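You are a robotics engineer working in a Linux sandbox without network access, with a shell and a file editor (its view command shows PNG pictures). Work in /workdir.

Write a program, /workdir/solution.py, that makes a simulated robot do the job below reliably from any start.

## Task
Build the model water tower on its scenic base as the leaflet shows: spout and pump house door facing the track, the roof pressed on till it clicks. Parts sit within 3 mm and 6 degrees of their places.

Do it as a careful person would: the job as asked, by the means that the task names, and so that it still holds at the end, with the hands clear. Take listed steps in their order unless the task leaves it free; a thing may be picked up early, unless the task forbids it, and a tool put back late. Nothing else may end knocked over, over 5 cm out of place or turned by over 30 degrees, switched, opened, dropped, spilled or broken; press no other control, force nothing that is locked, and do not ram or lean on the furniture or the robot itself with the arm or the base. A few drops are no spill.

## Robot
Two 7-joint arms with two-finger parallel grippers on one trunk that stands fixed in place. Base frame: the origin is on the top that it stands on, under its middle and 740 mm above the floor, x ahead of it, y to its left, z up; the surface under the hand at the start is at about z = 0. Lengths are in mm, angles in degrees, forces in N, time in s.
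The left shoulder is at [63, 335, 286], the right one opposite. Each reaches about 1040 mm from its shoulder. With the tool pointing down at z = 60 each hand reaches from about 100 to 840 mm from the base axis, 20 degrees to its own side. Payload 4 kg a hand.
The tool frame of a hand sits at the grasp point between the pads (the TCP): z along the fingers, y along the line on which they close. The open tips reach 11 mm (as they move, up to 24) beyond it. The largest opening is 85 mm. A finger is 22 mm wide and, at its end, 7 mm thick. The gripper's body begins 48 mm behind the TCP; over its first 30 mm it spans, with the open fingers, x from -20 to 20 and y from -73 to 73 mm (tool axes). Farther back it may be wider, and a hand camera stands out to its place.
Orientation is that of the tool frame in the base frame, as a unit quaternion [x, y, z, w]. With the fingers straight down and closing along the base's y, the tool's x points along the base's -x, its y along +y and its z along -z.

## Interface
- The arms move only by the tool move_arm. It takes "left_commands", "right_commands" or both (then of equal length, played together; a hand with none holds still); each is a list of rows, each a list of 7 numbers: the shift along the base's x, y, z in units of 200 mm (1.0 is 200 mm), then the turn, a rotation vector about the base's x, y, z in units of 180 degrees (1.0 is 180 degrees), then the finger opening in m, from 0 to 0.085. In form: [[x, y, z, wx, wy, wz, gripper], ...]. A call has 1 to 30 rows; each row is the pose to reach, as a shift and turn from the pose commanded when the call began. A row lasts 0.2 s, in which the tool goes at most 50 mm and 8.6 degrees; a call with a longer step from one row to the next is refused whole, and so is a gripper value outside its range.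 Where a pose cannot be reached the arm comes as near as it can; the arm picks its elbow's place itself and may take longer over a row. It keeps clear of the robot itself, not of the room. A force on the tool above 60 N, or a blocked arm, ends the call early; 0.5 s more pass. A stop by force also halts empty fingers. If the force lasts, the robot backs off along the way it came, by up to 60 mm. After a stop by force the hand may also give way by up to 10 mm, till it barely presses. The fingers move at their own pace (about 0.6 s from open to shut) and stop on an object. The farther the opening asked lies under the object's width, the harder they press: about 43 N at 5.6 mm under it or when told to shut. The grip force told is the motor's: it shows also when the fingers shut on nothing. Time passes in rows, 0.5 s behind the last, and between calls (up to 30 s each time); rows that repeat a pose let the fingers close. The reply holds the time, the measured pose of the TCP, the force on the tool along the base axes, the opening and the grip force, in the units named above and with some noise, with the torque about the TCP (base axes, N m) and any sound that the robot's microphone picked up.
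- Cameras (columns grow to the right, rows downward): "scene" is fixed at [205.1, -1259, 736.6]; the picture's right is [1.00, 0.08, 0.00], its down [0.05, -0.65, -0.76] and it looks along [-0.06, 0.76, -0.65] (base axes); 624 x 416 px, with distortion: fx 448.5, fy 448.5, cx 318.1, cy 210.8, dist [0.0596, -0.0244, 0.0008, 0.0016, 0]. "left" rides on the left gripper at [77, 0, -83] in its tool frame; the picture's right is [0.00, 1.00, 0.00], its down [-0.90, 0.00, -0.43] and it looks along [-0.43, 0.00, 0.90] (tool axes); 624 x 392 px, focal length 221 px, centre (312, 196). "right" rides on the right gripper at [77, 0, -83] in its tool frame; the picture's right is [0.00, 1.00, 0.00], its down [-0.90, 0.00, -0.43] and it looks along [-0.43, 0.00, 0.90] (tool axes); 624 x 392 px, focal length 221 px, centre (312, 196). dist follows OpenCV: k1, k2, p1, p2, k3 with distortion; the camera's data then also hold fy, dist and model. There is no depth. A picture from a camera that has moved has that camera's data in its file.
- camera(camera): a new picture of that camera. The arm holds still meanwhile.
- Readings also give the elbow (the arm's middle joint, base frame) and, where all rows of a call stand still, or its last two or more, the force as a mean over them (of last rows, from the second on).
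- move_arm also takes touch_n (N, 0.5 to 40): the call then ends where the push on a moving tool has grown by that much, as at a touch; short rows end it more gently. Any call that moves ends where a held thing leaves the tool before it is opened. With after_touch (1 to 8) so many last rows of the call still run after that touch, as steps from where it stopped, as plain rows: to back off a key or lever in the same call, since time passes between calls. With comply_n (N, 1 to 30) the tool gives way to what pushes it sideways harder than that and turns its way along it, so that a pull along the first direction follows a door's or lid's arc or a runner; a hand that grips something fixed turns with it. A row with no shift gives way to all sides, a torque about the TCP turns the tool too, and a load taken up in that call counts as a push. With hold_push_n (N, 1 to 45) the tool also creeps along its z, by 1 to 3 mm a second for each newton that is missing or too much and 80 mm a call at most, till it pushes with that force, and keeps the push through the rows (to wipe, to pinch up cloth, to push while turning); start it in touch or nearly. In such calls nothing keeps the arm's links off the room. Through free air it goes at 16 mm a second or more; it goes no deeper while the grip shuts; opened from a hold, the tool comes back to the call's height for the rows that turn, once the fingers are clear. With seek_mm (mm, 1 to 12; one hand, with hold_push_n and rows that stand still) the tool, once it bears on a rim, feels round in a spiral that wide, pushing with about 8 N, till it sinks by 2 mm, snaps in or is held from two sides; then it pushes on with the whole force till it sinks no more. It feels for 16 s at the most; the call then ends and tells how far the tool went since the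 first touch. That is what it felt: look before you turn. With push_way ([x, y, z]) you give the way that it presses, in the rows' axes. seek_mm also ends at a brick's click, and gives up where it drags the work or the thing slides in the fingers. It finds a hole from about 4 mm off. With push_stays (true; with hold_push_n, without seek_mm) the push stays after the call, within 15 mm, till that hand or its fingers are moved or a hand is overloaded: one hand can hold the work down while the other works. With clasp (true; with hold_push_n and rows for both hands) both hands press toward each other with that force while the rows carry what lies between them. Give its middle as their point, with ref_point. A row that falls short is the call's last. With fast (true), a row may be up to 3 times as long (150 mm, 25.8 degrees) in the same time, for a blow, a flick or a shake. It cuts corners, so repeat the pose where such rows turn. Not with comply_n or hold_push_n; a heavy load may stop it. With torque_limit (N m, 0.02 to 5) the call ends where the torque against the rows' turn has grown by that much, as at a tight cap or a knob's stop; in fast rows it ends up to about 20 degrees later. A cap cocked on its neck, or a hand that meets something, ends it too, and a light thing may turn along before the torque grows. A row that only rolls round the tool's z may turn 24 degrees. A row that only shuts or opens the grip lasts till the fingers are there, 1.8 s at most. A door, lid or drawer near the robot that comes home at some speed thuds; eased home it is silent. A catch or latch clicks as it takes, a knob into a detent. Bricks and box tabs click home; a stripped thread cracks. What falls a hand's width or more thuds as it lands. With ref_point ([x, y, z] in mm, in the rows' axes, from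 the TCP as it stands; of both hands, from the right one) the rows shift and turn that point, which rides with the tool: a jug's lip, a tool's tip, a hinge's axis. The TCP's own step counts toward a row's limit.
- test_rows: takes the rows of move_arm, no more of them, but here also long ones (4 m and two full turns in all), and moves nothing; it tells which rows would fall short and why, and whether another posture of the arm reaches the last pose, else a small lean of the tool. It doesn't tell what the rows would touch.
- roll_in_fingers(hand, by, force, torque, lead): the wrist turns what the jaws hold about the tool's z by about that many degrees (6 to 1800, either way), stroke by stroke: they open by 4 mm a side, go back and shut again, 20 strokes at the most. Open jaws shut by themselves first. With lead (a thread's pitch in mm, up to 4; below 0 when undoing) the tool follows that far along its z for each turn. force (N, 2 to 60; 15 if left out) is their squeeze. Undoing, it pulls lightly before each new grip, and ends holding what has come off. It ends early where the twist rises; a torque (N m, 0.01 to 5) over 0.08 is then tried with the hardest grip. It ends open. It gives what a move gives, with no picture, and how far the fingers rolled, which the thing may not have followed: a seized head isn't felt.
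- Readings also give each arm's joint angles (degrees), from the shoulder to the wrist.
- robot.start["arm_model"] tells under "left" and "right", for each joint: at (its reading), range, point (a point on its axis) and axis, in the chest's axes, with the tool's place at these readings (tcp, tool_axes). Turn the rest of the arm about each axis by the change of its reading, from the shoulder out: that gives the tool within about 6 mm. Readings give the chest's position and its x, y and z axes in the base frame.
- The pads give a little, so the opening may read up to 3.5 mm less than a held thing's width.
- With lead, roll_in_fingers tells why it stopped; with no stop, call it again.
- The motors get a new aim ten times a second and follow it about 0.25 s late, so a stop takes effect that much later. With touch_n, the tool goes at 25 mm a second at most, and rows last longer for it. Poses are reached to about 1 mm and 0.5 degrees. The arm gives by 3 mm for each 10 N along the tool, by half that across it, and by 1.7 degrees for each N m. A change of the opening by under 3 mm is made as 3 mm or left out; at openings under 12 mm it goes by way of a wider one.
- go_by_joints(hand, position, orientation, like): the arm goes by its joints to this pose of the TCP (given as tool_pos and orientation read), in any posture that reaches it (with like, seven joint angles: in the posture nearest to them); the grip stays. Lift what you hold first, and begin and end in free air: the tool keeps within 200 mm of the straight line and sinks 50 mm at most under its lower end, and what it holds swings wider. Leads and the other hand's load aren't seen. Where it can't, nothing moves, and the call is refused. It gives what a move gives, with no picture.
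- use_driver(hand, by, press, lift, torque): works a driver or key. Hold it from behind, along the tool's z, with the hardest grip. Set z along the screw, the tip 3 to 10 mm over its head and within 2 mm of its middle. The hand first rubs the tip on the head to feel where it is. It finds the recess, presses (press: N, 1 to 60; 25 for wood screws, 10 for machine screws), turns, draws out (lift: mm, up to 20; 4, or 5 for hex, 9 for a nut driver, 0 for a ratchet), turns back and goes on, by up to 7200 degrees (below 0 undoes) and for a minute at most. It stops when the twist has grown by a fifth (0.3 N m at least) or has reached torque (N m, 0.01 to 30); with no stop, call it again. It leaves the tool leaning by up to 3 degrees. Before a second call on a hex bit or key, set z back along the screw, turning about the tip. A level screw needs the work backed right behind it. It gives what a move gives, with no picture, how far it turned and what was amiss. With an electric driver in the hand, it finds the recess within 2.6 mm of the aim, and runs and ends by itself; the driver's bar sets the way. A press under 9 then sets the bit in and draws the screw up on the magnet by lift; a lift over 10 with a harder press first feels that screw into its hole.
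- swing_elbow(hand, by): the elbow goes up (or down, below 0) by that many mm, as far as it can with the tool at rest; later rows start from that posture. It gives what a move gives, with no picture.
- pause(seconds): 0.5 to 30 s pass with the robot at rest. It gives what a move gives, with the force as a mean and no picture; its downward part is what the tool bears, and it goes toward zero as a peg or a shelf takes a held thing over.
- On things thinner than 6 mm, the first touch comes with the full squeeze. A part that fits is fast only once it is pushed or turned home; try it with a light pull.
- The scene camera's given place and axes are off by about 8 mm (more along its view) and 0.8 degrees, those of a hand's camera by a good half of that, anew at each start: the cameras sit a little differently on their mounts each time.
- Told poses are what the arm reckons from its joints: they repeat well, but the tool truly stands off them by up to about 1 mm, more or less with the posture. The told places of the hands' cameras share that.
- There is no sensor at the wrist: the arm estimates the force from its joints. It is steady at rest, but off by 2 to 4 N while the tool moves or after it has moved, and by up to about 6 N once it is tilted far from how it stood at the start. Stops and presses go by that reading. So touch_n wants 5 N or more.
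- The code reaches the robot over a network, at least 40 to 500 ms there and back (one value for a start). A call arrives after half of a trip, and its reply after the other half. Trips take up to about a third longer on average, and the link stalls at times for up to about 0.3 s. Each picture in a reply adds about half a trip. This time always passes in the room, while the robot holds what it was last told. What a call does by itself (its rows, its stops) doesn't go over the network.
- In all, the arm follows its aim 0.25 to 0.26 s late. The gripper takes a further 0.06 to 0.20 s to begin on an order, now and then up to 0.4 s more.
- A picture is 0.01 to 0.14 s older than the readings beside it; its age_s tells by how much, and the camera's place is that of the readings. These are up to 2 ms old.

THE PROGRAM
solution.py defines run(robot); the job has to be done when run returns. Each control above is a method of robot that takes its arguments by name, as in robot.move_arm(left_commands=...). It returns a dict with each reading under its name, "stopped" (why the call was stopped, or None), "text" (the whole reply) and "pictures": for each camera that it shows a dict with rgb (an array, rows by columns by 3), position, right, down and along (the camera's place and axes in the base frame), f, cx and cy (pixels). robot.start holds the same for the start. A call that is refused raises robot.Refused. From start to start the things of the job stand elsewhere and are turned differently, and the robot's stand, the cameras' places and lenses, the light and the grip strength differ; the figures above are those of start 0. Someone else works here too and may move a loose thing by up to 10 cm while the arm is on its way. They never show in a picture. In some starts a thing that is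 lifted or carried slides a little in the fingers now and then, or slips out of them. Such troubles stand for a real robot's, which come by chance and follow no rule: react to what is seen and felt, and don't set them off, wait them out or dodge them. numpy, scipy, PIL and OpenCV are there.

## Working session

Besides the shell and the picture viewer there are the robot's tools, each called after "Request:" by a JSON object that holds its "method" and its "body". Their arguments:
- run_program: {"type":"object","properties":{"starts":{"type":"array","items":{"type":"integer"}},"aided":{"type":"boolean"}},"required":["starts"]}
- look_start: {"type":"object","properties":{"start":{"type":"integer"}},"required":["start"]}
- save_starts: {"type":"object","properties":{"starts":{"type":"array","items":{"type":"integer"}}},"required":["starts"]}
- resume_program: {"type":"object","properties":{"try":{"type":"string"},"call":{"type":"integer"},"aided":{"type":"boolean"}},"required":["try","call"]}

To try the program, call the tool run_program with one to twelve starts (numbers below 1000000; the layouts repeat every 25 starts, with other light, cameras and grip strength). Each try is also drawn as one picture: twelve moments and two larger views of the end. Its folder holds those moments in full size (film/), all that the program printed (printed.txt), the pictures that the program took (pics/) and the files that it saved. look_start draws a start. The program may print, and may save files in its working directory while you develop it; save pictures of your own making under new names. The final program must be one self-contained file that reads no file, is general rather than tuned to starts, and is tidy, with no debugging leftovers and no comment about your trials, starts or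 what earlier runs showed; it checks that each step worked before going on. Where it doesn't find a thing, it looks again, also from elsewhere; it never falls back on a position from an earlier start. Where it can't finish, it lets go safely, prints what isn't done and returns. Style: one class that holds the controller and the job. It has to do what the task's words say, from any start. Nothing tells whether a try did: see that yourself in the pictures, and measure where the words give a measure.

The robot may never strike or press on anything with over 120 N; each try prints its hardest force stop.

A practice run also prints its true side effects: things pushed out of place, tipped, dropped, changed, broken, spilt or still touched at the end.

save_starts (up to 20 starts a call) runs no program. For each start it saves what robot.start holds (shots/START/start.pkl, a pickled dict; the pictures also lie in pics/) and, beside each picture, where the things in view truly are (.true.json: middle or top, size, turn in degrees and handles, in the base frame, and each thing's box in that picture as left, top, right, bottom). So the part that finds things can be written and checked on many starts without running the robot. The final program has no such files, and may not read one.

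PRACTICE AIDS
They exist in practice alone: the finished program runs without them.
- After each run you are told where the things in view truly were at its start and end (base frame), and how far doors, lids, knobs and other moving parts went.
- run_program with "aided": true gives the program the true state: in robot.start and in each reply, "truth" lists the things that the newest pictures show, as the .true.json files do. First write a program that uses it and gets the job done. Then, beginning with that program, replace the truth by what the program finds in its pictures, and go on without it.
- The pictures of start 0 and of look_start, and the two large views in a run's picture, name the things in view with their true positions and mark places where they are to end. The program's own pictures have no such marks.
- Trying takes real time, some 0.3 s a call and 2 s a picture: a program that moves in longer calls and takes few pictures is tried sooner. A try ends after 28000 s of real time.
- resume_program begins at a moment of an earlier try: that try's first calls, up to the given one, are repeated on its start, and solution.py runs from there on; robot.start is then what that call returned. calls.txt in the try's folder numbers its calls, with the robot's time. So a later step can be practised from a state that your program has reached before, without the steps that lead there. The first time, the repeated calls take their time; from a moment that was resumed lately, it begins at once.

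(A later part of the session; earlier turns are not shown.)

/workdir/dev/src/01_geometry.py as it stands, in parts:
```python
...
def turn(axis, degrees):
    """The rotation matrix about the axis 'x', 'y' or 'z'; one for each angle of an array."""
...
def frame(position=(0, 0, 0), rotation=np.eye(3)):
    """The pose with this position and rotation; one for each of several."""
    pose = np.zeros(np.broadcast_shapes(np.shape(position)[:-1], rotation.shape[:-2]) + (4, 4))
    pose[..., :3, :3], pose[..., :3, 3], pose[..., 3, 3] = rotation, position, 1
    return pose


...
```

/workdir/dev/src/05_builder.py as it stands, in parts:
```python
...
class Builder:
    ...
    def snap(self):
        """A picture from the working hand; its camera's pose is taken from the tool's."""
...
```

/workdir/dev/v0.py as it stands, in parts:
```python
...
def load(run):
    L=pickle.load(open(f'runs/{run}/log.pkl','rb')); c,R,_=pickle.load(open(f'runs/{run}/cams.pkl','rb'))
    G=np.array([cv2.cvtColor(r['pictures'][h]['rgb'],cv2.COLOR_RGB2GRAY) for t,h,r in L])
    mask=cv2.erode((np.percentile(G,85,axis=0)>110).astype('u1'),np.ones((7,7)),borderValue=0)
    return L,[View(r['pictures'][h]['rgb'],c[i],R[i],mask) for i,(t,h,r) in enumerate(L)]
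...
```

View /workdir/tmp/a.png

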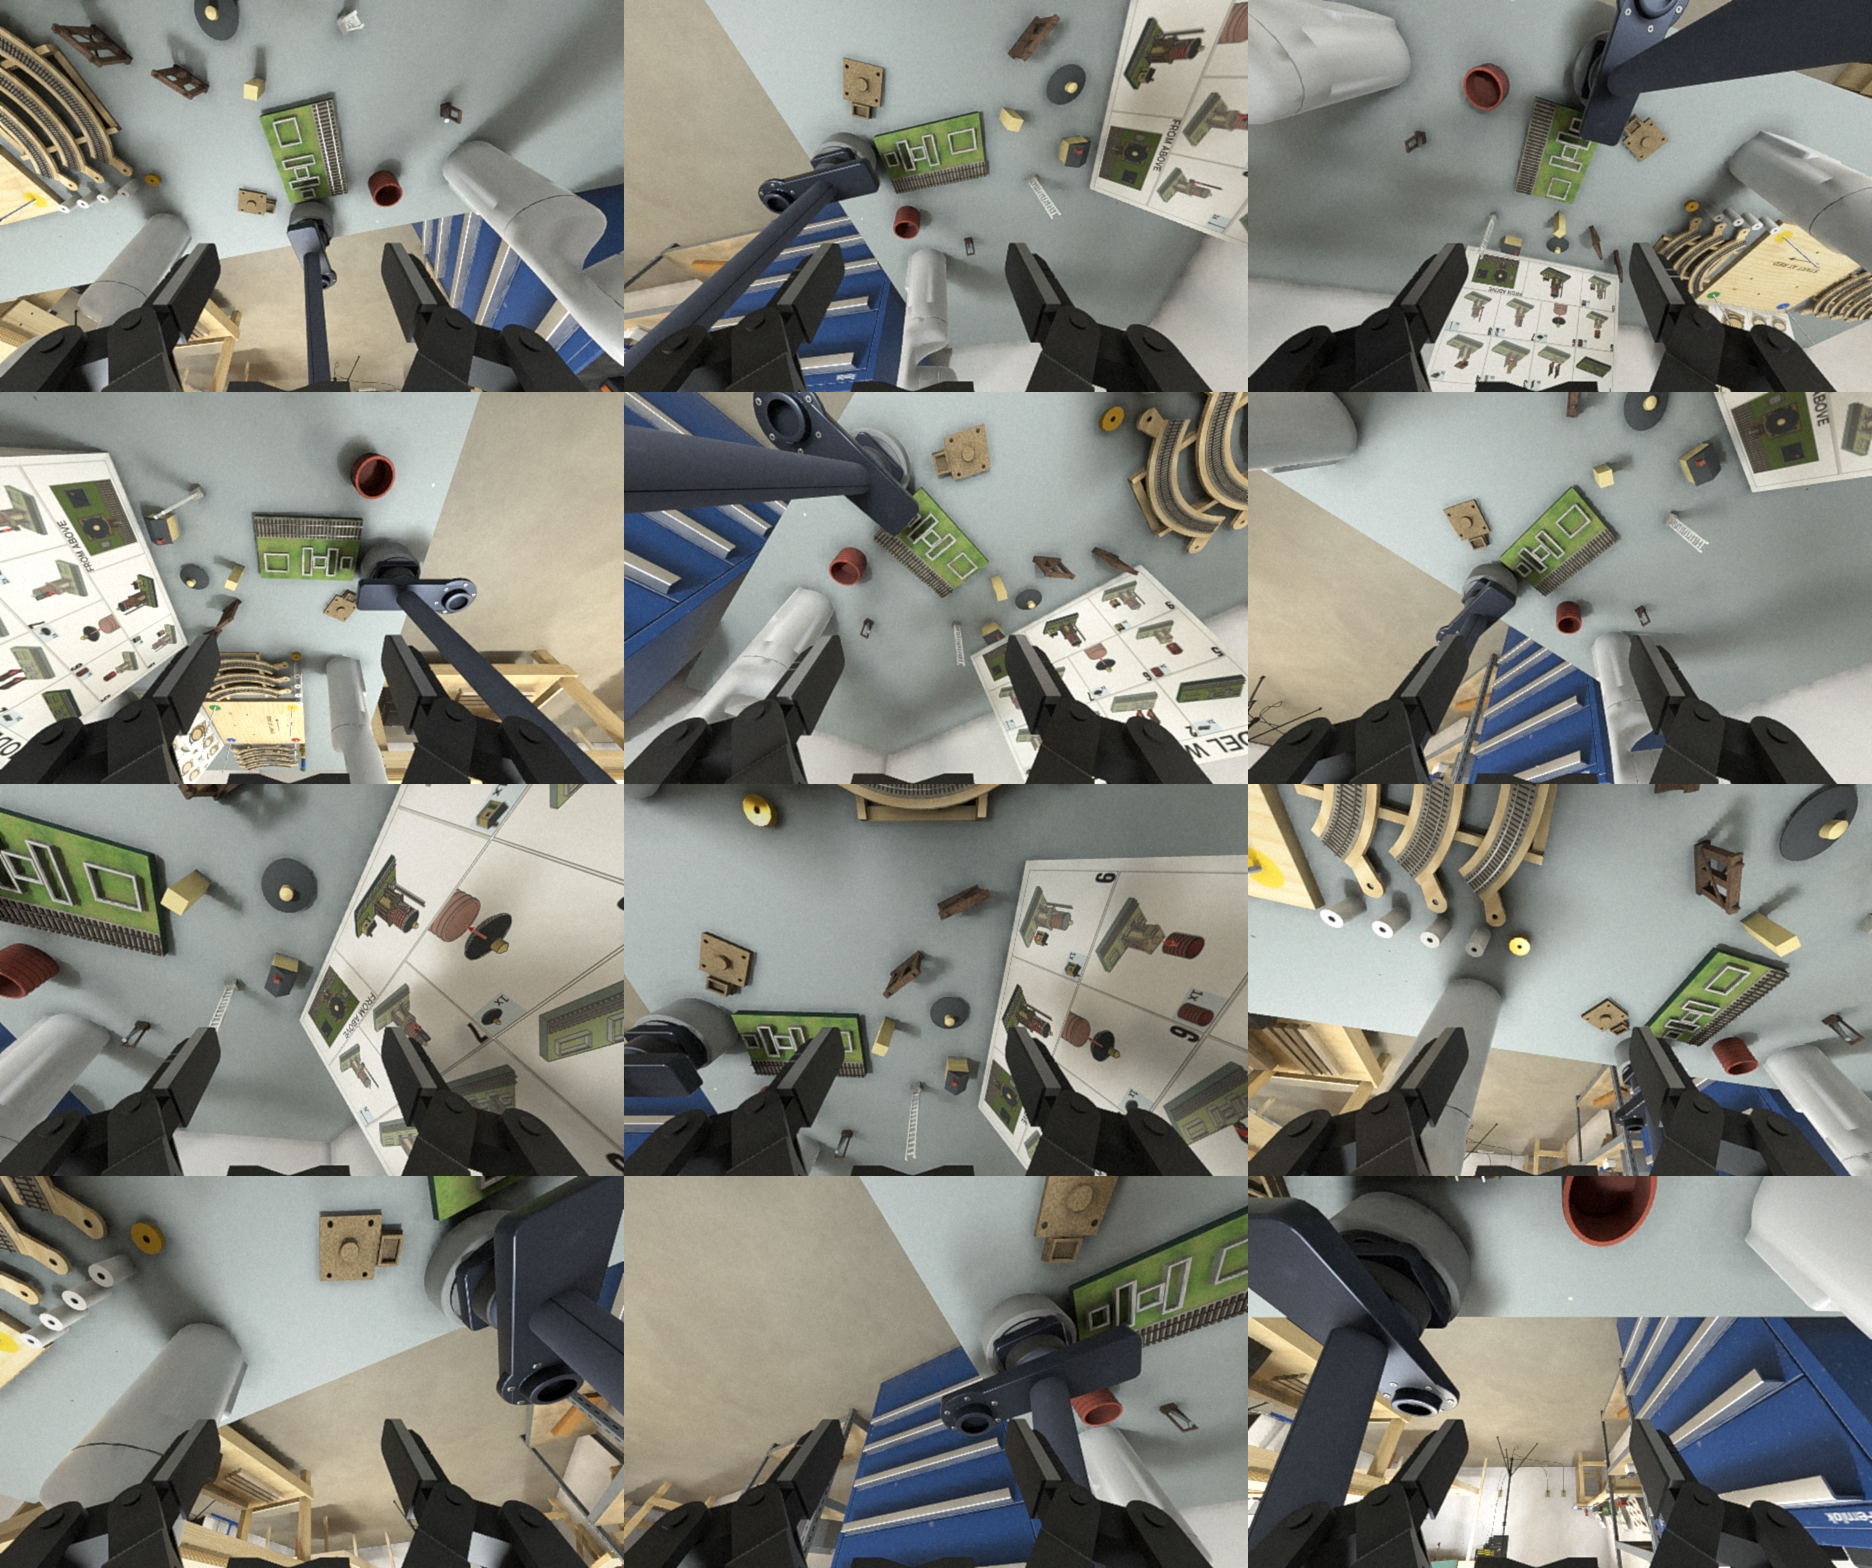

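Request:
{"method": "run_program", "body": {"starts": [0,2,3,4,6,7,8,10,11,12,13,14], "aided": true}}

```text
start 0: the program ran to its end; ended at 92 s after 49 calls; force stops 0; side effects: none; picture: runs/011_start0/film.png
truly, at the start (base frame, mm): scenic base middle [232.0, -561.0, 11.0], turned 8.0 degrees; timber bent middle [319.0, -352.0, 34.0], turned -87.0 degrees; timber bent middle [236.0, -294.0, 34.0], turned -84.0 degrees; pipe housing middle [276.0, -438.0, 31.0], turned -177.0 degrees; tower ladder middle [94.0, -635.0, 59.0], turned -79.0 degrees; pump house middle [461.0, -754.0, 26.0], turned -167.0 degrees; tank platform middle [188.0, -379.0, 8.0], turned -64.0 degrees; water tank middle [309.0, -691.0, 25.0], turned 172.0 degrees; water spout middle [81.0, -595.0, 25.0], turned -167.0 degrees; tank roof middle [216.0, -814.0, 16.0], turned 55.0 degrees; helix leaflet middle [619.0, 165.0, 133.0], turned -90.0 degrees; track curve middle [352.0, -61.0, 20.0], turned -90.0 degrees; track curve middle [352.0, -125.0, 20.0], turned -90.0 degrees; track curve middle [352.0, -189.0, 20.0], turned -90.0 degrees; white spacer middle [187.0, -35.0, 19.0], turned -90.0 degrees; white spacer middle [187.0, -83.0, 19.0], turned -90.0 degrees
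truly, at the end (base frame, mm): scenic base middle [232.0, -561.0, 11.0], turned 8.0 degrees; timber bent middle [319.0, -352.0, 34.0], turned -87.0 degrees; timber bent middle [236.0, -294.0, 34.0], turned -84.0 degrees; pipe housing middle [276.0, -438.0, 31.0], turned -177.0 degrees; tower ladder middle [94.0, -635.0, 59.0], turned -79.0 degrees; pump house middle [461.0, -754.0, 26.0], turned -167.0 degrees; tank platform middle [188.0, -379.0, 8.0], turned -64.0 degrees; water tank middle [309.0, -691.0, 25.0], turned 172.0 degrees; water spout middle [81.0, -595.0, 25.0], turned -167.0 degrees; tank roof middle [216.0, -814.0, 16.0], turned 55.0 degrees; water tower leaflet middle [519.0, -479.0, 133.0], turned -75.0 degrees
over True [ 208.3 -649.3  321.1] [-69.4  12.1   1.2  91.   -6.   85.1 -33.5] 14.2
over True [ 143.9 -537.3  321. ] [-8.060e+01 -1.550e+01  1.000e-01  1.175e+02 -9.300e+00  7.390e+01
 -1.119e+02] 19.2
over True [ 320.4 -584.7  321.4] [-41.6  14.4  -0.9  88.    4.6  86.6  25.2] 28.2
over True [ 256.  -472.6  321.9] [-23.1 -10.6   0.8 114.   10.1  75.3  96.3] 32.9
over True [ 208.1 -473.   321.5] [-34.  -20.6   0.5 120.3   6.8  72.7 137.7] 36.2
over True [ 320.  -536.9  320.9] [-31.9   8.2   0.1  95.8   7.3  82.5  45.7] 41.9
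ring [0, 0, 1, 0, 1, 1, 1, 1, 1] 64.4
close [1, 1, 1, 1, 1, 1, 1, 1, 1] 91.7 2

start 2: the program ran to its end; ended at 109 s after 56 calls; force stops 0; side effects: none; picture: runs/011_start2/film.png
truly, at the start (base frame, mm): scenic base middle [199.0, -520.0, 11.0], turned -9.0 degrees; timber bent middle [294.0, -369.0, 34.0], turned -123.0 degrees; timber bent middle [196.0, -421.0, 34.0], turned -88.0 degrees; pipe housing middle [371.0, -414.0, 31.0], turned 76.0 degrees; tower ladder middle [286.0, -623.0, 59.0], turned -91.0 degrees; pump house middle [37.0, -671.0, 26.0], turned 148.0 degrees; tank platform middle [192.0, -298.0, 8.0], turned -90.0 degrees; water tank middle [330.0, -723.0, 25.0], turned 23.0 degrees; water spout middle [334.0, -539.0, 25.0], turned -61.0 degrees; tank roof middle [215.0, -860.0, 16.0], turned 124.0 degrees; water tower leaflet middle [534.0, -578.0, 133.0], turned -99.0 degrees; track curve middle [352.0, -61.0, 20.0], turned -90.0 degrees; track curve middle [352.0, -125.0, 20.0], turned -90.0 degrees; helix leaflet middle [619.0, 165.0, 133.0], turned -90.0 degrees; track curve middle [352.0, -189.0, 20.0], turned -90.0 degrees
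truly, at the end (base frame, mm): scenic base middle [199.0, -520.0, 11.0], turned -9.0 degrees; timber bent middle [294.0, -369.0, 34.0], turned -123.0 degrees; timber bent middle [196.0, -421.0, 34.0], turned -88.0 degrees; pipe housing middle [371.0, -414.0, 31.0], turned 76.0 degrees; tower ladder middle [286.0, -623.0, 59.0], turned -91.0 degrees; pump house middle [37.0, -671.0, 26.0], turned 148.0 degrees; tank platform middle [192.0, -298.0, 8.0], turned -90.0 degrees; water tank middle [330.0, -723.0, 25.0], turned 23.0 degrees; water spout middle [334.0, -539.0, 25.0], turned -61.0 degrees; tank roof middle [215.0, -860.0, 16.0], turned 124.0 degrees; water tower leaflet middle [534.0, -578.0, 133.0], turned -99.0 degrees
over True [ 245.  -599.2  321.7] [-56.3  10.2   0.2  93.4  -0.7  86.4  -3.3] 20.0
over True [ 119.7 -565.8  321.3] [-80.4  -5.9   6.4 110.3  -8.5  80.1 -61.4] 25.1
over True [ 134.1 -455.7  321.7] [ -69.3  -31.3   -0.4  124.7   -4.2   77.5 -155.8] 31.1
over True [ 278.4 -474.2  321.4] [-23.7  -2.    0.4 106.7   8.2  81.2  52.6] 43.8
over True [ 222.7 -431.1  321.6] [-1.550e+01 -1.730e+01  1.000e-01  1.185e+02  1.050e+01  7.880e+01
  8.830e+01] 46.9
over True [ 287.2 -543.7  321.1] [-37.9   7.4   2.   96.8   3.7  84.8  24.4] 51.5
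ring [0, 1, 1, 0, 1, 1, 1, 1, 1] 76.2
gj [-18.   1.   0. 143. -13.  49. -32.] [-15.   0. -15.  -0.   1.  -0.  -1.] None
close [1, 1, 1, 1, 1, 1, 1, 1, 1] 108.4 2

start 3: the program ran to its end; ended at 127 s after 66 calls; force stops 0; side effects: none; picture: runs/011_start3/film.png
truly, at the start (base frame, mm): scenic base middle [239.0, -410.0, 11.0], turned -79.0 degrees; timber bent middle [354.0, -256.0, 34.0], turned -106.0 degrees; timber bent middle [260.0, -163.0, 34.0], turned -92.0 degrees; pipe housing middle [124.0, -210.0, 31.0], turned 65.0 degrees; tower ladder middle [318.0, -616.0, 59.0], turned -103.0 degrees; pump house middle [270.0, -557.0, 26.0], turned 102.0 degrees; tank platform middle [374.0, -371.0, 8.0], turned 14.0 degrees; water tank middle [230.0, -667.0, 25.0], turned -168.0 degrees; water spout middle [283.0, -225.0, 25.0], turned -163.0 degrees; tank roof middle [348.0, -687.0, 16.0], turned 127.0 degrees; track curve middle [352.0, -89.0, 20.0], turned -90.0 degrees; track curve middle [352.0, -25.0, 20.0], turned -90.0 degrees; track curve middle [352.0, 39.0, 20.0], turned -90.0 degrees; white spacer middle [187.0, -79.0, 19.0], turned -90.0 degrees; white spacer middle [187.0, -31.0, 19.0], turned -90.0 degrees; thumb nut middle [189.0, -128.0, 7.0], turned 90.0 degrees
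truly, at the end (base frame, mm): scenic base middle [239.0, -410.0, 11.0], turned -79.0 degrees; timber bent middle [354.0, -256.0, 34.0], turned -106.0 degrees; timber bent middle [260.0, -163.0, 34.0], turned -92.0 degrees; pipe housing middle [124.0, -210.0, 31.0], turned 65.0 degrees; tower ladder middle [318.0, -616.0, 59.0], turned -103.0 degrees; pump house middle [270.0, -557.0, 26.0], turned 102.0 degrees; tank platform middle [374.0, -371.0, 8.0], turned 14.0 degrees; water tank middle [230.0, -667.0, 25.0], turned -168.0 degrees; water spout middle [283.0, -225.0, 25.0], turned -163.0 degrees; tank roof middle [348.0, -687.0, 16.0], turned 127.0 degrees; water tower leaflet middle [569.0, -416.0, 133.0], turned -102.0 degrees
over True [ 262.5 -498.1  320.6] [-50.9   0.7  -5.4 104.2  -4.8  83.7 -28.5] 16.1
over True [ 159.4 -455.8  321.7] [-69.2 -20.8   1.6 120.5  -9.6  82.1 -77.8] 20.1
over True [ 328.  -386.6  320.8] [ -8.2   2.5  -0.4 102.3   3.8  84.4  22.4] 28.7
over True [ 215.2 -321.4  321.8] [ 2.29e+01 -2.20e+01 -1.00e-01  1.21e+02  1.01e+01  8.23e+01  8.06e+01] 34.1
over True [ 148.5 -319.7  399.5] [ 44.4 -34.3   0.4 111.3  10.5 102.5  93.3] 36.7
over True [ 303.4 -345.6  321.5] [  7.2  -3.    3.1 107.7   6.5  83.1  39.3] 41.9
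gj [ 64.  -2.  -1. 132.   5.  50.  82.] [-11.   0. -10.  -0.  -0.   0.   0.] None
ring [0, 1, 1, 1, 1, 1, 1, 1, 0] 92.5
close [1, 1, 1, 1, 1, 1, 1, 1, 1] 126.0 1

start 4: the program ran to its end; ended at 139 s after 63 calls; force stops 0; side effects: none; picture: runs/011_start4/film.png
truly, at the start (base frame, mm): scenic base middle [304.0, 373.0, 11.0], turned -134.0 degrees; timber bent middle [478.0, 420.0, 34.0], turned -166.0 degrees; timber bent middle [474.0, 353.0, 34.0], turned -136.0 degrees; pipe housing middle [365.0, 607.0, 31.0], turned -158.0 degrees; tower ladder middle [214.0, 193.0, 59.0], turned -156.0 degrees; pump house middle [66.0, 235.0, 26.0], turned -70.0 degrees; tank platform middle [365.0, 522.0, 8.0], turned 50.0 degrees; water tank middle [-42.0, 366.0, 25.0], turned 75.0 degrees; water spout middle [359.0, 234.0, 25.0], turned -90.0 degrees; tank roof middle [168.0, 438.0, 16.0], turned 115.0 degrees; thumb nut middle [468.0, 624.0, 7.0], turned 45.0 degrees; white spacer middle [501.0, 660.0, 19.0], turned -135.0 degrees; water tower leaflet middle [487.0, 143.0, 133.0], turned -139.0 degrees; white spacer middle [535.0, 694.0, 19.0], turned -135.0 degrees; track curve middle [611.0, 537.0, 20.0], turned -135.0 degrees; white spacer middle [569.0, 728.0, 19.0], turned -135.0 degrees
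truly, at the end (base frame, mm): scenic base middle [304.0, 373.0, 11.0], turned -134.0 degrees; timber bent middle [478.0, 420.0, 34.0], turned -166.0 degrees; timber bent middle [474.0, 353.0, 34.0], turned -136.0 degrees; pipe housing middle [365.0, 607.0, 31.0], turned -158.0 degrees; tower ladder middle [214.0, 193.0, 59.0], turned -156.0 degrees; pump house middle [66.0, 235.0, 26.0], turned -70.0 degrees; tank platform middle [365.0, 522.0, 8.0], turned 50.0 degrees; water tank middle [-42.0, 366.0, 25.0], turned 75.0 degrees; water spout middle [359.0, 234.0, 25.0], turned -90.0 degrees; tank roof middle [168.0, 438.0, 16.0], turned 115.0 degrees; water tower leaflet middle [487.0, 143.0, 133.0], turned -139.0 degrees; track curve middle [611.0, 537.0, 20.0], turned -135.0 degrees; thumb nut middle [468.0, 624.0, 7.0], turned 45.0 degrees
over True [304.1 464.8 320.8] [-30.6   0.4   7.4 104.5  -8.   81.3 -50.2] 15.2
over True [395.4 373.  321.5] [-8.8 11.8 -2.9 91.4  1.7 86.8  5.7] 19.9
over True [303.6 281.7 321.4] [ 18.7  -5.6  -3.4 110.    9.1  79.2  65.9] 25.9
over True [212.6 372.8 321.6] [ -27.1  -29.3   -1.4  124.1   -5.1   76.1 -153.3] 39.8
over True [239.5 437.7 320.9] [-44.8 -14.2   0.9 116.7  -9.9  78.  -87.5] 45.0
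over True [368.6 437.5 321.6] [-23.7   9.6  -1.1  94.   -3.4  85.6 -21.8] 50.0
gj [-91.  -3.   0. 134.  -5.  50. -85.] [10. -0. 10.  0.  1. -0. -1.] None
ring [1, 1, 1, 1, 1, 1, 1, 0, 0] 91.2
gj [ 15.   1.  -1. 141.  12.  51.  34.] [13. -0. 13.  0.  0.  0.  0.] None
close [1, 1, 1, 1, 1, 1, 1, 1, 1] 138.0 1

start 6: the program ran to its end; ended at 120 s after 60 calls; force stops 0; side effects: none; picture: runs/011_start6/film.png
truly, at the start (base frame, mm): scenic base middle [307.0, -3.0, 11.0], turned -80.0 degrees; timber bent middle [209.0, 123.0, 34.0], turned -88.0 degrees; timber bent middle [352.0, 251.0, 34.0], turned -114.0 degrees; pipe housing middle [131.0, 0.0, 31.0], turned -104.0 degrees; tower ladder middle [185.0, 26.0, 59.0], turned -119.0 degrees; pump house middle [226.0, -148.0, 26.0], turned -78.0 degrees; tank platform middle [190.0, 228.0, 8.0], turned -125.0 degrees; water tank middle [21.0, 115.0, 25.0], turned -59.0 degrees; water spout middle [412.0, -194.0, 25.0], turned 94.0 degrees; tank roof middle [63.0, -85.0, 16.0], turned 171.0 degrees; track curve middle [352.0, 411.0, 20.0], turned -90.0 degrees; track curve middle [352.0, 475.0, 20.0], turned -90.0 degrees; water tower leaflet middle [532.0, 56.0, 133.0], turned -100.0 degrees; track curve middle [352.0, 539.0, 20.0], turned -90.0 degrees; thumb nut middle [189.0, 372.0, 7.0], turned 90.0 degrees; white spacer middle [187.0, 421.0, 19.0], turned -90.0 degrees
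truly, at the end (base frame, mm): scenic base middle [307.0, -3.0, 11.0], turned -80.0 degrees; timber bent middle [209.0, 123.0, 34.0], turned -88.0 degrees; timber bent middle [352.0, 251.0, 34.0], turned -114.0 degrees; pipe housing middle [131.0, 0.0, 31.0], turned -104.0 degrees; tower ladder middle [185.0, 26.0, 59.0], turned -119.0 degrees; pump house middle [226.0, -148.0, 26.0], turned -78.0 degrees; tank platform middle [190.0, 228.0, 8.0], turned -125.0 degrees; water tank middle [21.0, 115.0, 25.0], turned -59.0 degrees; water spout middle [412.0, -194.0, 25.0], turned 94.0 degrees; tank roof middle [63.0, -85.0, 16.0], turned 171.0 degrees; water tower leaflet middle [532.0, 56.0, 133.0], turned -100.0 degrees
over True [331.   85.5 321.2] [58.  33.8 -1.1 57.9  3.3 98.  16.5] 21.4
over True [395.5 -26.9 321.5] [ 37.   24.1   0.6  73.9  -8.   88.2 -50.6] 26.2
over True [283.7 -91.6 321.6] [  42.9   -3.2    1.4  107.9   -5.8   67.1 -144.9] 32.3
over True [218.6  20.9 320.9] [72.9 10.1 -0.6 93.6 10.3 76.1 88.8] 46.4
over True [218.8 -26.4 321.6] [ 67.2   0.7  -2.3 104.1   8.6  69.5 122.8] 49.5
over True [283.   86.  321.3] [65.2 28.4 -1.  67.1  6.8 92.4 38.7] 55.0
ring [1, 0, 1, 1, 1, 1, 1, 1, 1] 90.5
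close [1, 1, 1, 1, 1, 1, 1, 1, 1] 119.5 1

start 7: the program ran to its end; ended at 97 s after 52 calls; force stops 0; side effects: none; picture: runs/011_start7/film.png
truly, at the start (base frame, mm): scenic base middle [316.0, 447.0, 11.0], turned 143.0 degrees; timber bent middle [413.0, 548.0, 34.0], turned -150.0 degrees; timber bent middle [383.0, 525.0, 34.0], turned -142.0 degrees; pipe housing middle [231.0, 601.0, 31.0], turned 74.0 degrees; tower ladder middle [174.0, 297.0, 59.0], turned -105.0 degrees; pump house middle [292.0, 288.0, 26.0], turned 162.0 degrees; tank platform middle [456.0, 342.0, 8.0], turned -76.0 degrees; water tank middle [213.0, 66.0, 25.0], turned -63.0 degrees; water spout middle [191.0, 514.0, 25.0], turned 103.0 degrees; tank roof middle [121.0, 227.0, 16.0], turned 98.0 degrees; thumb nut middle [468.0, 624.0, 7.0], turned 45.0 degrees; white spacer middle [501.0, 660.0, 19.0], turned -135.0 degrees; white spacer middle [535.0, 694.0, 19.0], turned -135.0 degrees; track curve middle [611.0, 537.0, 20.0], turned -135.0 degrees; water tower leaflet middle [542.0, 177.0, 133.0], turned -132.0 degrees; white spacer middle [569.0, 728.0, 19.0], turned -135.0 degrees
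truly, at the end (base frame, mm): scenic base middle [316.0, 447.0, 11.0], turned 143.0 degrees; timber bent middle [413.0, 548.0, 34.0], turned -150.0 degrees; timber bent middle [383.0, 525.0, 34.0], turned -142.0 degrees; pipe housing middle [231.0, 601.0, 31.0], turned 74.0 degrees; tower ladder middle [174.0, 297.0, 59.0], turned -105.0 degrees; pump house middle [292.0, 288.0, 26.0], turned 162.0 degrees; tank platform middle [456.0, 342.0, 8.0], turned -76.0 degrees; water tank middle [213.0, 66.0, 25.0], turned -63.0 degrees; water spout middle [191.0, 514.0, 25.0], turned 103.0 degrees; tank roof middle [121.0, 227.0, 16.0], turned 98.0 degrees; water tower leaflet middle [542.0, 177.0, 133.0], turned -132.0 degrees; track curve middle [611.0, 537.0, 20.0], turned -135.0 degrees; thumb nut middle [468.0, 624.0, 7.0], turned 45.0 degrees; track curve middle [656.0, 582.0, 20.0], turned -135.0 degrees; white spacer middle [501.0, 660.0, 19.0], turned -135.0 degrees; white spacer middle [535.0, 694.0, 19.0], turned -135.0 degrees
over True [316.  538.4 321.6] [-45.    8.5   1.1  95.4  -7.2  83.6 -42.5] 15.4
over True [407.6 446.8 320.9] [-16.8  15.1  -0.7  87.    3.1  87.3  15.8] 19.5
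over True [316.1 355.4 321.1] [  5.5  -6.4  -0.6 110.8  10.3  76.8  81.8] 23.9
over True [224.8 447.  320.9] [ -46.9  -20.6   -0.2  120.4   -7.5   73.5 -131.4] 36.5
over True [236.7 492.4 321.5] [-53.6 -10.4   1.7 113.9  -9.8  76.  -92.4] 39.6
over True [380.6 511.3 321.2] [-32.1  15.6  -0.7  86.4  -2.1  87.8 -13.2] 44.7
ring [1, 1, 1, 1, 1, 0, 1, 1, 0] 72.6
gj [ 32.  -0.   0. 141. -10.  52. -25.] [-13.   0. -12.  -0.   0.   0.   0.] None
close [1, 1, 1, 1, 1, 1, 1, 1, 1] 96.7 1

start 8: the program ran to its end; ended at 121 s after 72 calls; force stops 0; side effects: none; picture: runs/011_start8/film.png
truly, at the start (base frame, mm): scenic base middle [222.0, -407.0, 11.0], turned -83.0 degrees; timber bent middle [356.0, -356.0, 34.0], turned -70.0 degrees; timber bent middle [264.0, -176.0, 34.0], turned -72.0 degrees; pipe housing middle [363.0, -252.0, 31.0], turned -86.0 degrees; tower ladder middle [275.0, -580.0, 59.0], turned -89.0 degrees; pump house middle [84.0, -605.0, 26.0], turned -23.0 degrees; tank platform middle [204.0, -254.0, 8.0], turned -81.0 degrees; water tank middle [84.0, -489.0, 25.0], turned -61.0 degrees; water spout middle [377.0, -410.0, 25.0], turned 165.0 degrees; tank roof middle [279.0, -641.0, 16.0], turned -19.0 degrees; track curve middle [352.0, -25.0, 20.0], turned -90.0 degrees; track curve middle [352.0, 39.0, 20.0], turned -90.0 degrees; track curve middle [352.0, -89.0, 20.0], turned -90.0 degrees; white spacer middle [187.0, -31.0, 19.0], turned -90.0 degrees; white spacer middle [187.0, 17.0, 19.0], turned -90.0 degrees; white spacer middle [187.0, -79.0, 19.0], turned -90.0 degrees
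truly, at the end (base frame, mm): scenic base middle [222.0, -407.0, 11.0], turned -83.0 degrees; timber bent middle [356.0, -356.0, 34.0], turned -70.0 degrees; timber bent middle [264.0, -176.0, 34.0], turned -72.0 degrees; pipe housing middle [363.0, -252.0, 31.0], turned -86.0 degrees; tower ladder middle [275.0, -580.0, 59.0], turned -89.0 degrees; pump house middle [84.0, -605.0, 26.0], turned -23.0 degrees; tank platform middle [204.0, -254.0, 8.0], turned -81.0 degrees; water tank middle [84.0, -489.0, 25.0], turned -61.0 degrees; water spout middle [377.0, -410.0, 25.0], turned 165.0 degrees; tank roof middle [279.0, -641.0, 16.0], turned -19.0 degrees; water tower leaflet middle [531.0, -405.0, 133.0], turned -83.0 degrees
over True [ 245.5 -495.7  320.8] [-51.8  -1.   -3.8 105.9  -4.7  84.1 -26.1] 13.4
gj [-30.  -0.  -2. 105.  -0.  84.  -2.] [-11.   1. -11.  -1.   0.   0.   0.] None
gj [ -7.   0.   0. 105.   4.  84.  22.] [-22.   1. -22.  -1.   0.  -0.  -0.] None
over True [ 310.6 -383.6  320.9] [-29.6   0.7 -22.1 104.2   4.2  84.2  21.5] 18.1
over True [ 221.9 -315.6  321.6] [ 22.7 -18.5   0.2 119.2   9.3  83.2  66.1] 22.5
over True [  98.5 -439.9  399.1] [-92.7 -26.5   1.7 109.   -8.8 100.7 -72.1] 33.2
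over True [ 157.7 -471.6  321. ] [-72.4 -16.3  -0.3 118.   -9.   83.1 -61.6] 35.3
over True [ 286.8 -471.3  321.1] [-41.6   2.4  -7.8 102.4  -1.4  85.1 -11. ] 40.0
ring [0, 1, 1, 1, 1, 1, 1, 1, 1] 88.9
gj [-26.   0.   2. 141.  -1.  49.  -1.] [-10.   0.  -9.  -0.   0.   0.   1.] None
gj [ -4.   1.   0. 142. -17.  46. -43.] [-18.   1. -19.  -1.   1.  -0.  -1.] None
close [1, 1, 1, 1, 1, 1, 1, 1, 1] 120.7 1

start 10: the program ran to its end; ended at 98 s after 57 calls; force stops 0; side effects: none; picture: runs/011_start10/film.png
truly, at the start (base frame, mm): scenic base middle [294.0, 564.0, 11.0], turned -154.0 degrees; timber bent middle [509.0, 370.0, 34.0], turned -141.0 degrees; timber bent middle [468.0, 521.0, 34.0], turned -120.0 degrees; pipe housing middle [452.0, 433.0, 31.0], turned -168.0 degrees; tower ladder middle [131.0, 298.0, 59.0], turned -169.0 degrees; pump house middle [152.0, 211.0, 26.0], turned -141.0 degrees; tank platform middle [330.0, 351.0, 8.0], turned 114.0 degrees; water tank middle [226.0, 284.0, 25.0], turned -69.0 degrees; water spout middle [199.0, 85.0, 25.0], turned 112.0 degrees; tank roof middle [57.0, 160.0, 16.0], turned 99.0 degrees; thumb nut middle [468.0, 624.0, 7.0], turned 45.0 degrees; white spacer middle [501.0, 660.0, 19.0], turned -135.0 degrees; white spacer middle [535.0, 694.0, 19.0], turned -135.0 degrees; white spacer middle [569.0, 728.0, 19.0], turned -135.0 degrees; track curve middle [611.0, 537.0, 20.0], turned -135.0 degrees; water tower leaflet middle [525.0, 156.0, 133.0], turned -138.0 degrees
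truly, at the end (base frame, mm): scenic base middle [294.0, 564.0, 11.0], turned -154.0 degrees; timber bent middle [509.0, 370.0, 34.0], turned -141.0 degrees; timber bent middle [468.0, 521.0, 34.0], turned -120.0 degrees; pipe housing middle [452.0, 433.0, 31.0], turned -168.0 degrees; tower ladder middle [131.0, 298.0, 59.0], turned -169.0 degrees; pump house middle [152.0, 211.0, 26.0], turned -141.0 degrees; tank platform middle [330.0, 351.0, 8.0], turned 114.0 degrees; water tank middle [226.0, 284.0, 25.0], turned -69.0 degrees; water spout middle [199.0, 85.0, 25.0], turned 112.0 degrees; tank roof middle [57.0, 160.0, 16.0], turned 99.0 degrees; water tower leaflet middle [525.0, 156.0, 133.0], turned -138.0 degrees; thumb nut middle [468.0, 624.0, 7.0], turned 45.0 degrees; track curve middle [611.0, 537.0, 20.0], turned -135.0 degrees; white spacer middle [501.0, 660.0, 19.0], turned -135.0 degrees; track curve middle [656.0, 582.0, 20.0], turned -135.0 degrees; white spacer middle [535.0, 694.0, 19.0], turned -135.0 degrees
over True [293.5 655.  320.9] [-59.1  18.8  -0.9  81.8  -4.9  87.8 -31.3] 14.8
over True [202.7 563.6 321.2] [ -68.2   -7.7    0.9  111.8   -9.5   72.3 -108.4] 19.6
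over True [385.8 564.1 321.3] [-32.   19.   -0.2  81.6   5.3  87.9  31.2] 28.3
over True [293.9 472.2 320.9] [-20.1  -7.5   0.9 111.7   9.8  72.4 108.2] 33.0
over True [339.7 485.2 321.5] [-20.1   2.9  -0.2 101.7   9.8  77.4  77.7] 35.5
over True [373.  610.  321.1] [-39.1  22.7   2.3  76.1   1.1  91.1  11.4] 39.7
gj [-123.    2.    0.  130.   -8.   62.  -23.] [11. -0. 11.  0.  0.  0.  0.] None
ring [1, 1, 1, 1, 1, 1, 1, 1, 1] 70.5
gj [ 37.  -1.  -2. 141. -16.  50. -43.] [-13.   0. -12.  -0.  -0.   0.   1.] None
gj [ 59.  -0.   0. 141. -17.  48. -47.] [-25.   1. -25.  -1.   1.  -0.  -1.] None
close [1, 1, 1, 1, 1, 1, 1, 1, 1] 98.0 1

start 11: the program ran to its end; ended at 92 s after 54 calls; force stops 0; side effects: none; picture: runs/011_start11/film.png
truly, at the start (base frame, mm): scenic base middle [242.0, -500.0, 11.0], turned -90.0 degrees; timber bent middle [262.0, -355.0, 34.0], turned -87.0 degrees; timber bent middle [176.0, -369.0, 34.0], turned -84.0 degrees; pipe housing middle [124.0, -441.0, 31.0], turned -5.0 degrees; tower ladder middle [307.0, -624.0, 59.0], turned -92.0 degrees; pump house middle [75.0, -537.0, 26.0], turned -94.0 degrees; tank platform middle [352.0, -483.0, 8.0], turned 4.0 degrees; water tank middle [111.0, -626.0, 25.0], turned 28.0 degrees; water spout middle [272.0, -719.0, 25.0], turned -129.0 degrees; tank roof middle [375.0, -607.0, 16.0], turned 71.0 degrees; helix leaflet middle [619.0, 165.0, 133.0], turned -90.0 degrees; track curve middle [352.0, -61.0, 20.0], turned -90.0 degrees; track curve middle [352.0, -125.0, 20.0], turned -90.0 degrees; track curve middle [352.0, -189.0, 20.0], turned -90.0 degrees
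truly, at the end (base frame, mm): scenic base middle [242.0, -500.0, 11.0], turned -90.0 degrees; timber bent middle [262.0, -355.0, 34.0], turned -87.0 degrees; timber bent middle [176.0, -369.0, 34.0], turned -84.0 degrees; pipe housing middle [124.0, -441.0, 31.0], turned -5.0 degrees; tower ladder middle [307.0, -624.0, 59.0], turned -92.0 degrees; pump house middle [75.0, -537.0, 26.0], turned -94.0 degrees; tank platform middle [352.0, -483.0, 8.0], turned 4.0 degrees; water tank middle [111.0, -626.0, 25.0], turned 28.0 degrees; water spout middle [272.0, -719.0, 25.0], turned -129.0 degrees; tank roof middle [375.0, -607.0, 16.0], turned 71.0 degrees; water tower leaflet middle [552.0, -551.0, 133.0], turned -89.0 degrees
over True [ 218.2 -588.   321.3] [-69.7   5.2  -5.   99.3  -5.9  83.  -39.2] 13.5
over True [ 153.6 -476.3  320.9] [ -73.1  -24.3    0.2  122.3   -8.8   76.7 -120.2] 18.7
over True [ 330.4 -523.5  321.3] [-34.6  10.6  -2.1  92.9   3.5  85.9  17.1] 27.4
over True [ 265.8 -411.5  321.3] [ -9.5 -11.4  -1.3 114.6  10.   78.3  80.8] 31.6
over True [ 218.6 -411.7  321.5] [ -9.2 -22.9   1.7 121.5   9.9  77.1 113.8] 34.2
over True [ 330.5 -476.7  321.2] [-19.8   6.    3.3  98.4   5.6  83.7  37. ] 39.1
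gj [ -7.  -1.  -1. 136.   1.  64.  -5.] [12. -0. 12.  0.  0.  0.  0.] None
ring [0, 1, 1, 1, 1, 1, 1, 1, 1] 68.2
close [1, 1, 1, 1, 1, 1, 1, 1, 1] 92.2 2

start 12: the program ran to its end; ended at 101 s after 57 calls; force stops 0; side effects: none; picture: runs/011_start12/film.png
truly, at the start (base frame, mm): scenic base middle [240.0, -510.0, 11.0], turned -90.0 degrees; timber bent middle [250.0, -369.0, 34.0], turned -113.0 degrees; timber bent middle [355.0, -417.0, 34.0], turned -61.0 degrees; pipe housing middle [125.0, -383.0, 31.0], turned 120.0 degrees; tower ladder middle [229.0, -632.0, 59.0], turned -67.0 degrees; pump house middle [87.0, -779.0, 26.0], turned 99.0 degrees; tank platform middle [70.0, -556.0, 8.0], turned 117.0 degrees; water tank middle [355.0, -598.0, 25.0], turned 96.0 degrees; water spout middle [344.0, -534.0, 25.0], turned 64.0 degrees; tank roof middle [92.0, -661.0, 16.0], turned -33.0 degrees; helix leaflet middle [619.0, 165.0, 133.0], turned -90.0 degrees; track curve middle [352.0, -61.0, 20.0], turned -90.0 degrees; track curve middle [352.0, -125.0, 20.0], turned -90.0 degrees; track curve middle [352.0, -189.0, 20.0], turned -90.0 degrees
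truly, at the end (base frame, mm): scenic base middle [240.0, -510.0, 11.0], turned -90.0 degrees; timber bent middle [250.0, -369.0, 34.0], turned -113.0 degrees; timber bent middle [355.0, -417.0, 34.0], turned -61.0 degrees; pipe housing middle [125.0, -383.0, 31.0], turned 120.0 degrees; tower ladder middle [229.0, -632.0, 59.0], turned -67.0 degrees; pump house middle [87.0, -779.0, 26.0], turned 99.0 degrees; tank platform middle [70.0, -556.0, 8.0], turned 117.0 degrees; water tank middle [355.0, -598.0, 25.0], turned 96.0 degrees; water spout middle [344.0, -534.0, 25.0], turned 64.0 degrees; tank roof middle [92.0, -661.0, 16.0], turned -33.0 degrees; water tower leaflet middle [551.0, -503.0, 133.0], turned -77.0 degrees; thumb nut middle [189.0, -228.0, 7.0], turned 90.0 degrees; track curve middle [352.0, -189.0, 20.0], turned -90.0 degrees
over True [ 240.  -601.5  321.5] [-61.    9.1   0.1  94.7  -4.7  85.  -28.1] 14.4
over True [ 148.4 -509.7  321.4] [-77.4 -17.6   1.5 118.8  -9.7  76.8 -99. ] 19.3
over True [ 331.6 -510.   321.3] [-29.2   9.    0.1  94.9   4.8  84.8  28.3] 27.9
over True [ 240.6 -418.1  321.1] [ -9.1 -17.4   1.1 118.7  10.7  76.9  97.8] 32.6
over True [ 286.4 -430.6  321.5] [-13.9  -6.2  -1.2 110.5   9.5  78.8  70.6] 35.3
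over True [ 319.1 -556.1  321. ] [-38.4  12.3   1.9  90.7   1.3  86.8  10. ] 39.6
gj [ 20.  -1.  -1. 135.   3.  64.   3.] [12. -0. 12.  0.  0. -0. -0.] None
ring [0, 1, 1, 1, 1, 1, 1, 1, 1] 74.6
close [1, 1, 1, 1, 1, 1, 1, 1, 1] 100.7 2

start 13: the program ran to its end; ended at 134 s after 69 calls; force stops 0; side effects: none; picture: runs/011_start13/film.png
truly, at the start (base frame, mm): scenic base middle [215.0, 404.0, 11.0], turned -41.0 degrees; timber bent middle [340.0, 460.0, 34.0], turned -127.0 degrees; timber bent middle [427.0, 411.0, 34.0], turned -145.0 degrees; pipe housing middle [464.0, 480.0, 31.0], turned 33.0 degrees; tower ladder middle [220.0, 243.0, 59.0], turned -134.0 degrees; pump house middle [95.0, 504.0, 26.0], turned 168.0 degrees; tank platform middle [308.0, 628.0, 8.0], turned -180.0 degrees; water tank middle [306.0, 232.0, 25.0], turned -16.0 degrees; water spout middle [457.0, 332.0, 25.0], turned -35.0 degrees; tank roof middle [214.0, 162.0, 16.0], turned 20.0 degrees; water tower leaflet middle [508.0, 135.0, 133.0], turned -130.0 degrees; track curve middle [611.0, 537.0, 20.0], turned -135.0 degrees; thumb nut middle [468.0, 624.0, 7.0], turned 45.0 degrees; white spacer middle [501.0, 660.0, 19.0], turned -135.0 degrees; track curve middle [656.0, 582.0, 20.0], turned -135.0 degrees; white spacer middle [535.0, 694.0, 19.0], turned -135.0 degrees
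truly, at the end (base frame, mm): scenic base middle [215.0, 404.0, 11.0], turned -41.0 degrees; timber bent middle [340.0, 460.0, 34.0], turned -127.0 degrees; timber bent middle [427.0, 411.0, 34.0], turned -145.0 degrees; pipe housing middle [464.0, 480.0, 31.0], turned 33.0 degrees; tower ladder middle [220.0, 243.0, 59.0], turned -134.0 degrees; pump house middle [95.0, 504.0, 26.0], turned 168.0 degrees; tank platform middle [308.0, 628.0, 8.0], turned -180.0 degrees; water tank middle [306.0, 232.0, 25.0], turned -16.0 degrees; water spout middle [457.0, 332.0, 25.0], turned -35.0 degrees; tank roof middle [214.0, 162.0, 16.0], turned 20.0 degrees; water tower leaflet middle [508.0, 135.0, 133.0], turned -130.0 degrees
over True [239.1 492.7 321.3] [-43.   -2.    5.1 106.8  -4.3  84.4 -26.3] 19.3
gj [ -7.  -1.   0. 106.   4.  84.  21.] [-14.   0. -13.  -0.  -0.  -0.   1.] None
over True [303.1 379.7 321.4] [-21.1  -0.7 -13.4 105.4   3.5  84.3  22.3] 24.4
over True [215.  312.8 321. ] [ 24.5 -19.4   0.3 119.8   9.2  83.6  64.3] 29.2
over True [ 91.3 437.2 399.4] [-96.9 -26.7   1.3 109.   -8.7 101.6 -68.3] 41.7
over True [150.5 468.6 321.3] [-74.2 -17.2  -0.3 118.5  -8.8  83.5 -60. ] 44.2
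over True [279.6 468.7 321.3] [-41.6   1.4  -7.1 103.5  -1.7  85.  -10.3] 49.3
gj [-110.    2.    1.  128.   -5.   51.  -81.] [16. -0. 16.  0. -0.  0.  1.] None
gj [-158.   -2.    0.  122.   11.   89.   20.] [11. -0. 11.  0.  0.  0. -0.] None
gj [-121.   -1.    8.  126.    2.   81.    7.] [-11.   0. -10.   0.   0.  -0.   1.] None
gj [-95.   0.   6. 129.  -8.  74.  -6.] [-20.   0. -20.  -0.   0.  -0.   0.] None
ring [1, 1, 1, 1, 1, 1, 1, 1, 1] 100.3
close [1, 1, 1, 1, 1, 1, 1, 1, 1] 133.4 1

start 14: the program ran to its end; ended at 90 s after 51 calls; force stops 0; side effects: none; picture: runs/011_start14/film.png
truly, at the start (base frame, mm): scenic base middle [243.0, -57.0, 11.0], turned -83.0 degrees; timber bent middle [364.0, 13.0, 34.0], turned -51.0 degrees; timber bent middle [355.0, 78.0, 34.0], turned -97.0 degrees; pipe housing middle [138.0, 244.0, 31.0], turned -141.0 degrees; tower ladder middle [226.0, -213.0, 59.0], turned -68.0 degrees; pump house middle [124.0, -183.0, 26.0], turned -36.0 degrees; tank platform middle [106.0, -48.0, 8.0], turned 13.0 degrees; water tank middle [368.0, -136.0, 25.0], turned 69.0 degrees; water spout middle [243.0, -345.0, 25.0], turned 60.0 degrees; tank roof middle [170.0, -305.0, 16.0], turned -59.0 degrees; water tower leaflet middle [531.0, -22.0, 133.0], turned -86.0 degrees; track curve middle [352.0, 311.0, 20.0], turned -90.0 degrees; thumb nut middle [189.0, 272.0, 7.0], turned 90.0 degrees; track curve middle [352.0, 375.0, 20.0], turned -90.0 degrees; white spacer middle [187.0, 321.0, 19.0], turned -90.0 degrees
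truly, at the end (base frame, mm): scenic base middle [243.0, -57.0, 11.0], turned -83.0 degrees; timber bent middle [364.0, 13.0, 34.0], turned -51.0 degrees; timber bent middle [355.0, 78.0, 34.0], turned -97.0 degrees; pipe housing middle [138.0, 244.0, 31.0], turned -141.0 degrees; tower ladder middle [226.0, -213.0, 59.0], turned -68.0 degrees; pump house middle [124.0, -183.0, 26.0], turned -36.0 degrees; tank platform middle [106.0, -48.0, 8.0], turned 13.0 degrees; water tank middle [368.0, -136.0, 25.0], turned 69.0 degrees; water spout middle [243.0, -345.0, 25.0], turned 60.0 degrees; tank roof middle [170.0, -305.0, 16.0], turned -59.0 degrees; water tower leaflet middle [531.0, -22.0, 133.0], turned -86.0 degrees
gj [   6.   -1.    2.   88.   -5.   92. -114.] [-11.   0. -11.  -0.  -0.  -0.   0.] None
gj [ 30.  -1.   0. 106. -10.  75. -87.] [-22.   1. -22.  -1.  -0.   0.   1.] None
over True [ 288.5 -135.7  321.5] [  7.7  -0.5 -21.6 105.3 -10.6  75.8 -86.8] 16.0
over True [322.  -11.3 321.1] [ 47.2  21.3  -1.1  78.2  -2.9  89.9 -18.1] 21.8
over True [197.4  21.7 321.5] [73.3 14.6 -1.5 87.6  7.7 84.8 44. ] 26.2
over True [ 163.8 -103.1  322. ] [ 72.9 -13.5  -0.3 116.    6.9  70.4 134.7] 32.0
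over True [151.8 -57.1 320.9] [ 80.2  -3.9  -1.4 108.6  10.1  74.   95.7] 35.3
over True [266.5  31.5 321.6] [61.5 22.  -0.3 77.1  2.3 90.5 13. ] 40.8
ring [0, 0, 1, 1, 0, 1, 1, 1, 1] 64.5
close [1, 1, 1, 1, 1, 1, 1, 1, 1] 89.7 1
```

```bash
cd /workdir && cat > dev/lib.py <<'E'
import glob, pickle, time, sys
exec(''.join(open(f).read() for f in sorted(glob.glob('/workdir/dev/src/0*.py'))))
np.set_printoptions(precision=2,suppress=True,linewidth=170)
KIND={'scenic base':'base','timber bent':'bent','pipe housing':'pipe housing','tower ladder':'ladder','pump house':'pump house','tank platform':'platform','water tank':'tank','water spout':'spout','tank roof':'roof'}
def true_pose(t):
    k=KIND.get(t['name']); R=turn('z',t['yaw']); c=np.array([*t['centre'][:2],0.])
    if 'leaflet' in t['name']: return frame(c+R@[0,-96.5,0],R)
    return frame(c+R@[0,{'spout':7,'platform':11}.get(k,0),0],R)
RUNS=sorted(glob.glob('/workdir/runs/01[01]_start*'),key=lambda r:int(r.split('start')[1]))
class Replay:
    Refused=RuntimeError
    def __init__(s,run):
        s.D=pickle.load(open(run+'/log.pkl','rb')); s.start=s.D['start']; s.truth=s.D['truth']
    def camera(s,camera): return {'pictures':{camera:s.pic}}
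    def feed(s,b,idx):
        out=[]
        for i in idx:
            tag,h,s.pic,st=s.D['log'][i]; b.hand=h; b.state.update(st); v=b.snap(); v.tag=tag; out.append(v)
        return out
def sheet(ims,n=3,f='/workdir/tmp/a.png'):
    ims=list(ims)
    while len(ims)%n: ims.append(ims[0]*0)
    cv2.imwrite(f,np.vstack([np.hstack(ims[k:k+n]) for k in range(0,len(ims),n)]))
def zoom(rgb,uv,size=460,gamma=.7,pad=12,show=True):
    c=(uv.min(0)+uv.max(0))/2; sc=size/((uv.max(0)-uv.min(0)).max()+pad)
    A=np.array([[sc,0,size/2-c[0]*sc],[0,sc,size/2-c[1]*sc]])
    im=cv2.warpAffine(np.ascontiguousarray(rgb[:,:,::-1]),A,(size,size),flags=cv2.INTER_CUBIC); im=(255*(im/255.)**gamma).astype('u1')
    if show:
        for p in uv@A[:,:2].T+A[:,2]: cv2.circle(im,(int(p[0]*16),int(p[1]*16)),18,(255,0,255),-1,cv2.LINE_AA,4)
    return im
E
cat > tmp/t2.py <<'E'
exec(open('dev/lib.py').read())
ims=[]
for r in RUNS[:4]:
    D=pickle.load(open(r+'/log.pkl','rb'))
    m=np.percentile([l[2]['rgb'] for l in D['log']],70,axis=0).astype('u1')
    ims.append(zoom(m,np.array([[140,235],[240,355.]]),620,.5,0,False))
    if len(ims)==2:
        ims.append(zoom(m,np.array([[385,235],[485,355.]]),620,.5,0,False))
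sheet(ims[:3])
E
python3 tmp/t2.py
```

```text
(no output)
```

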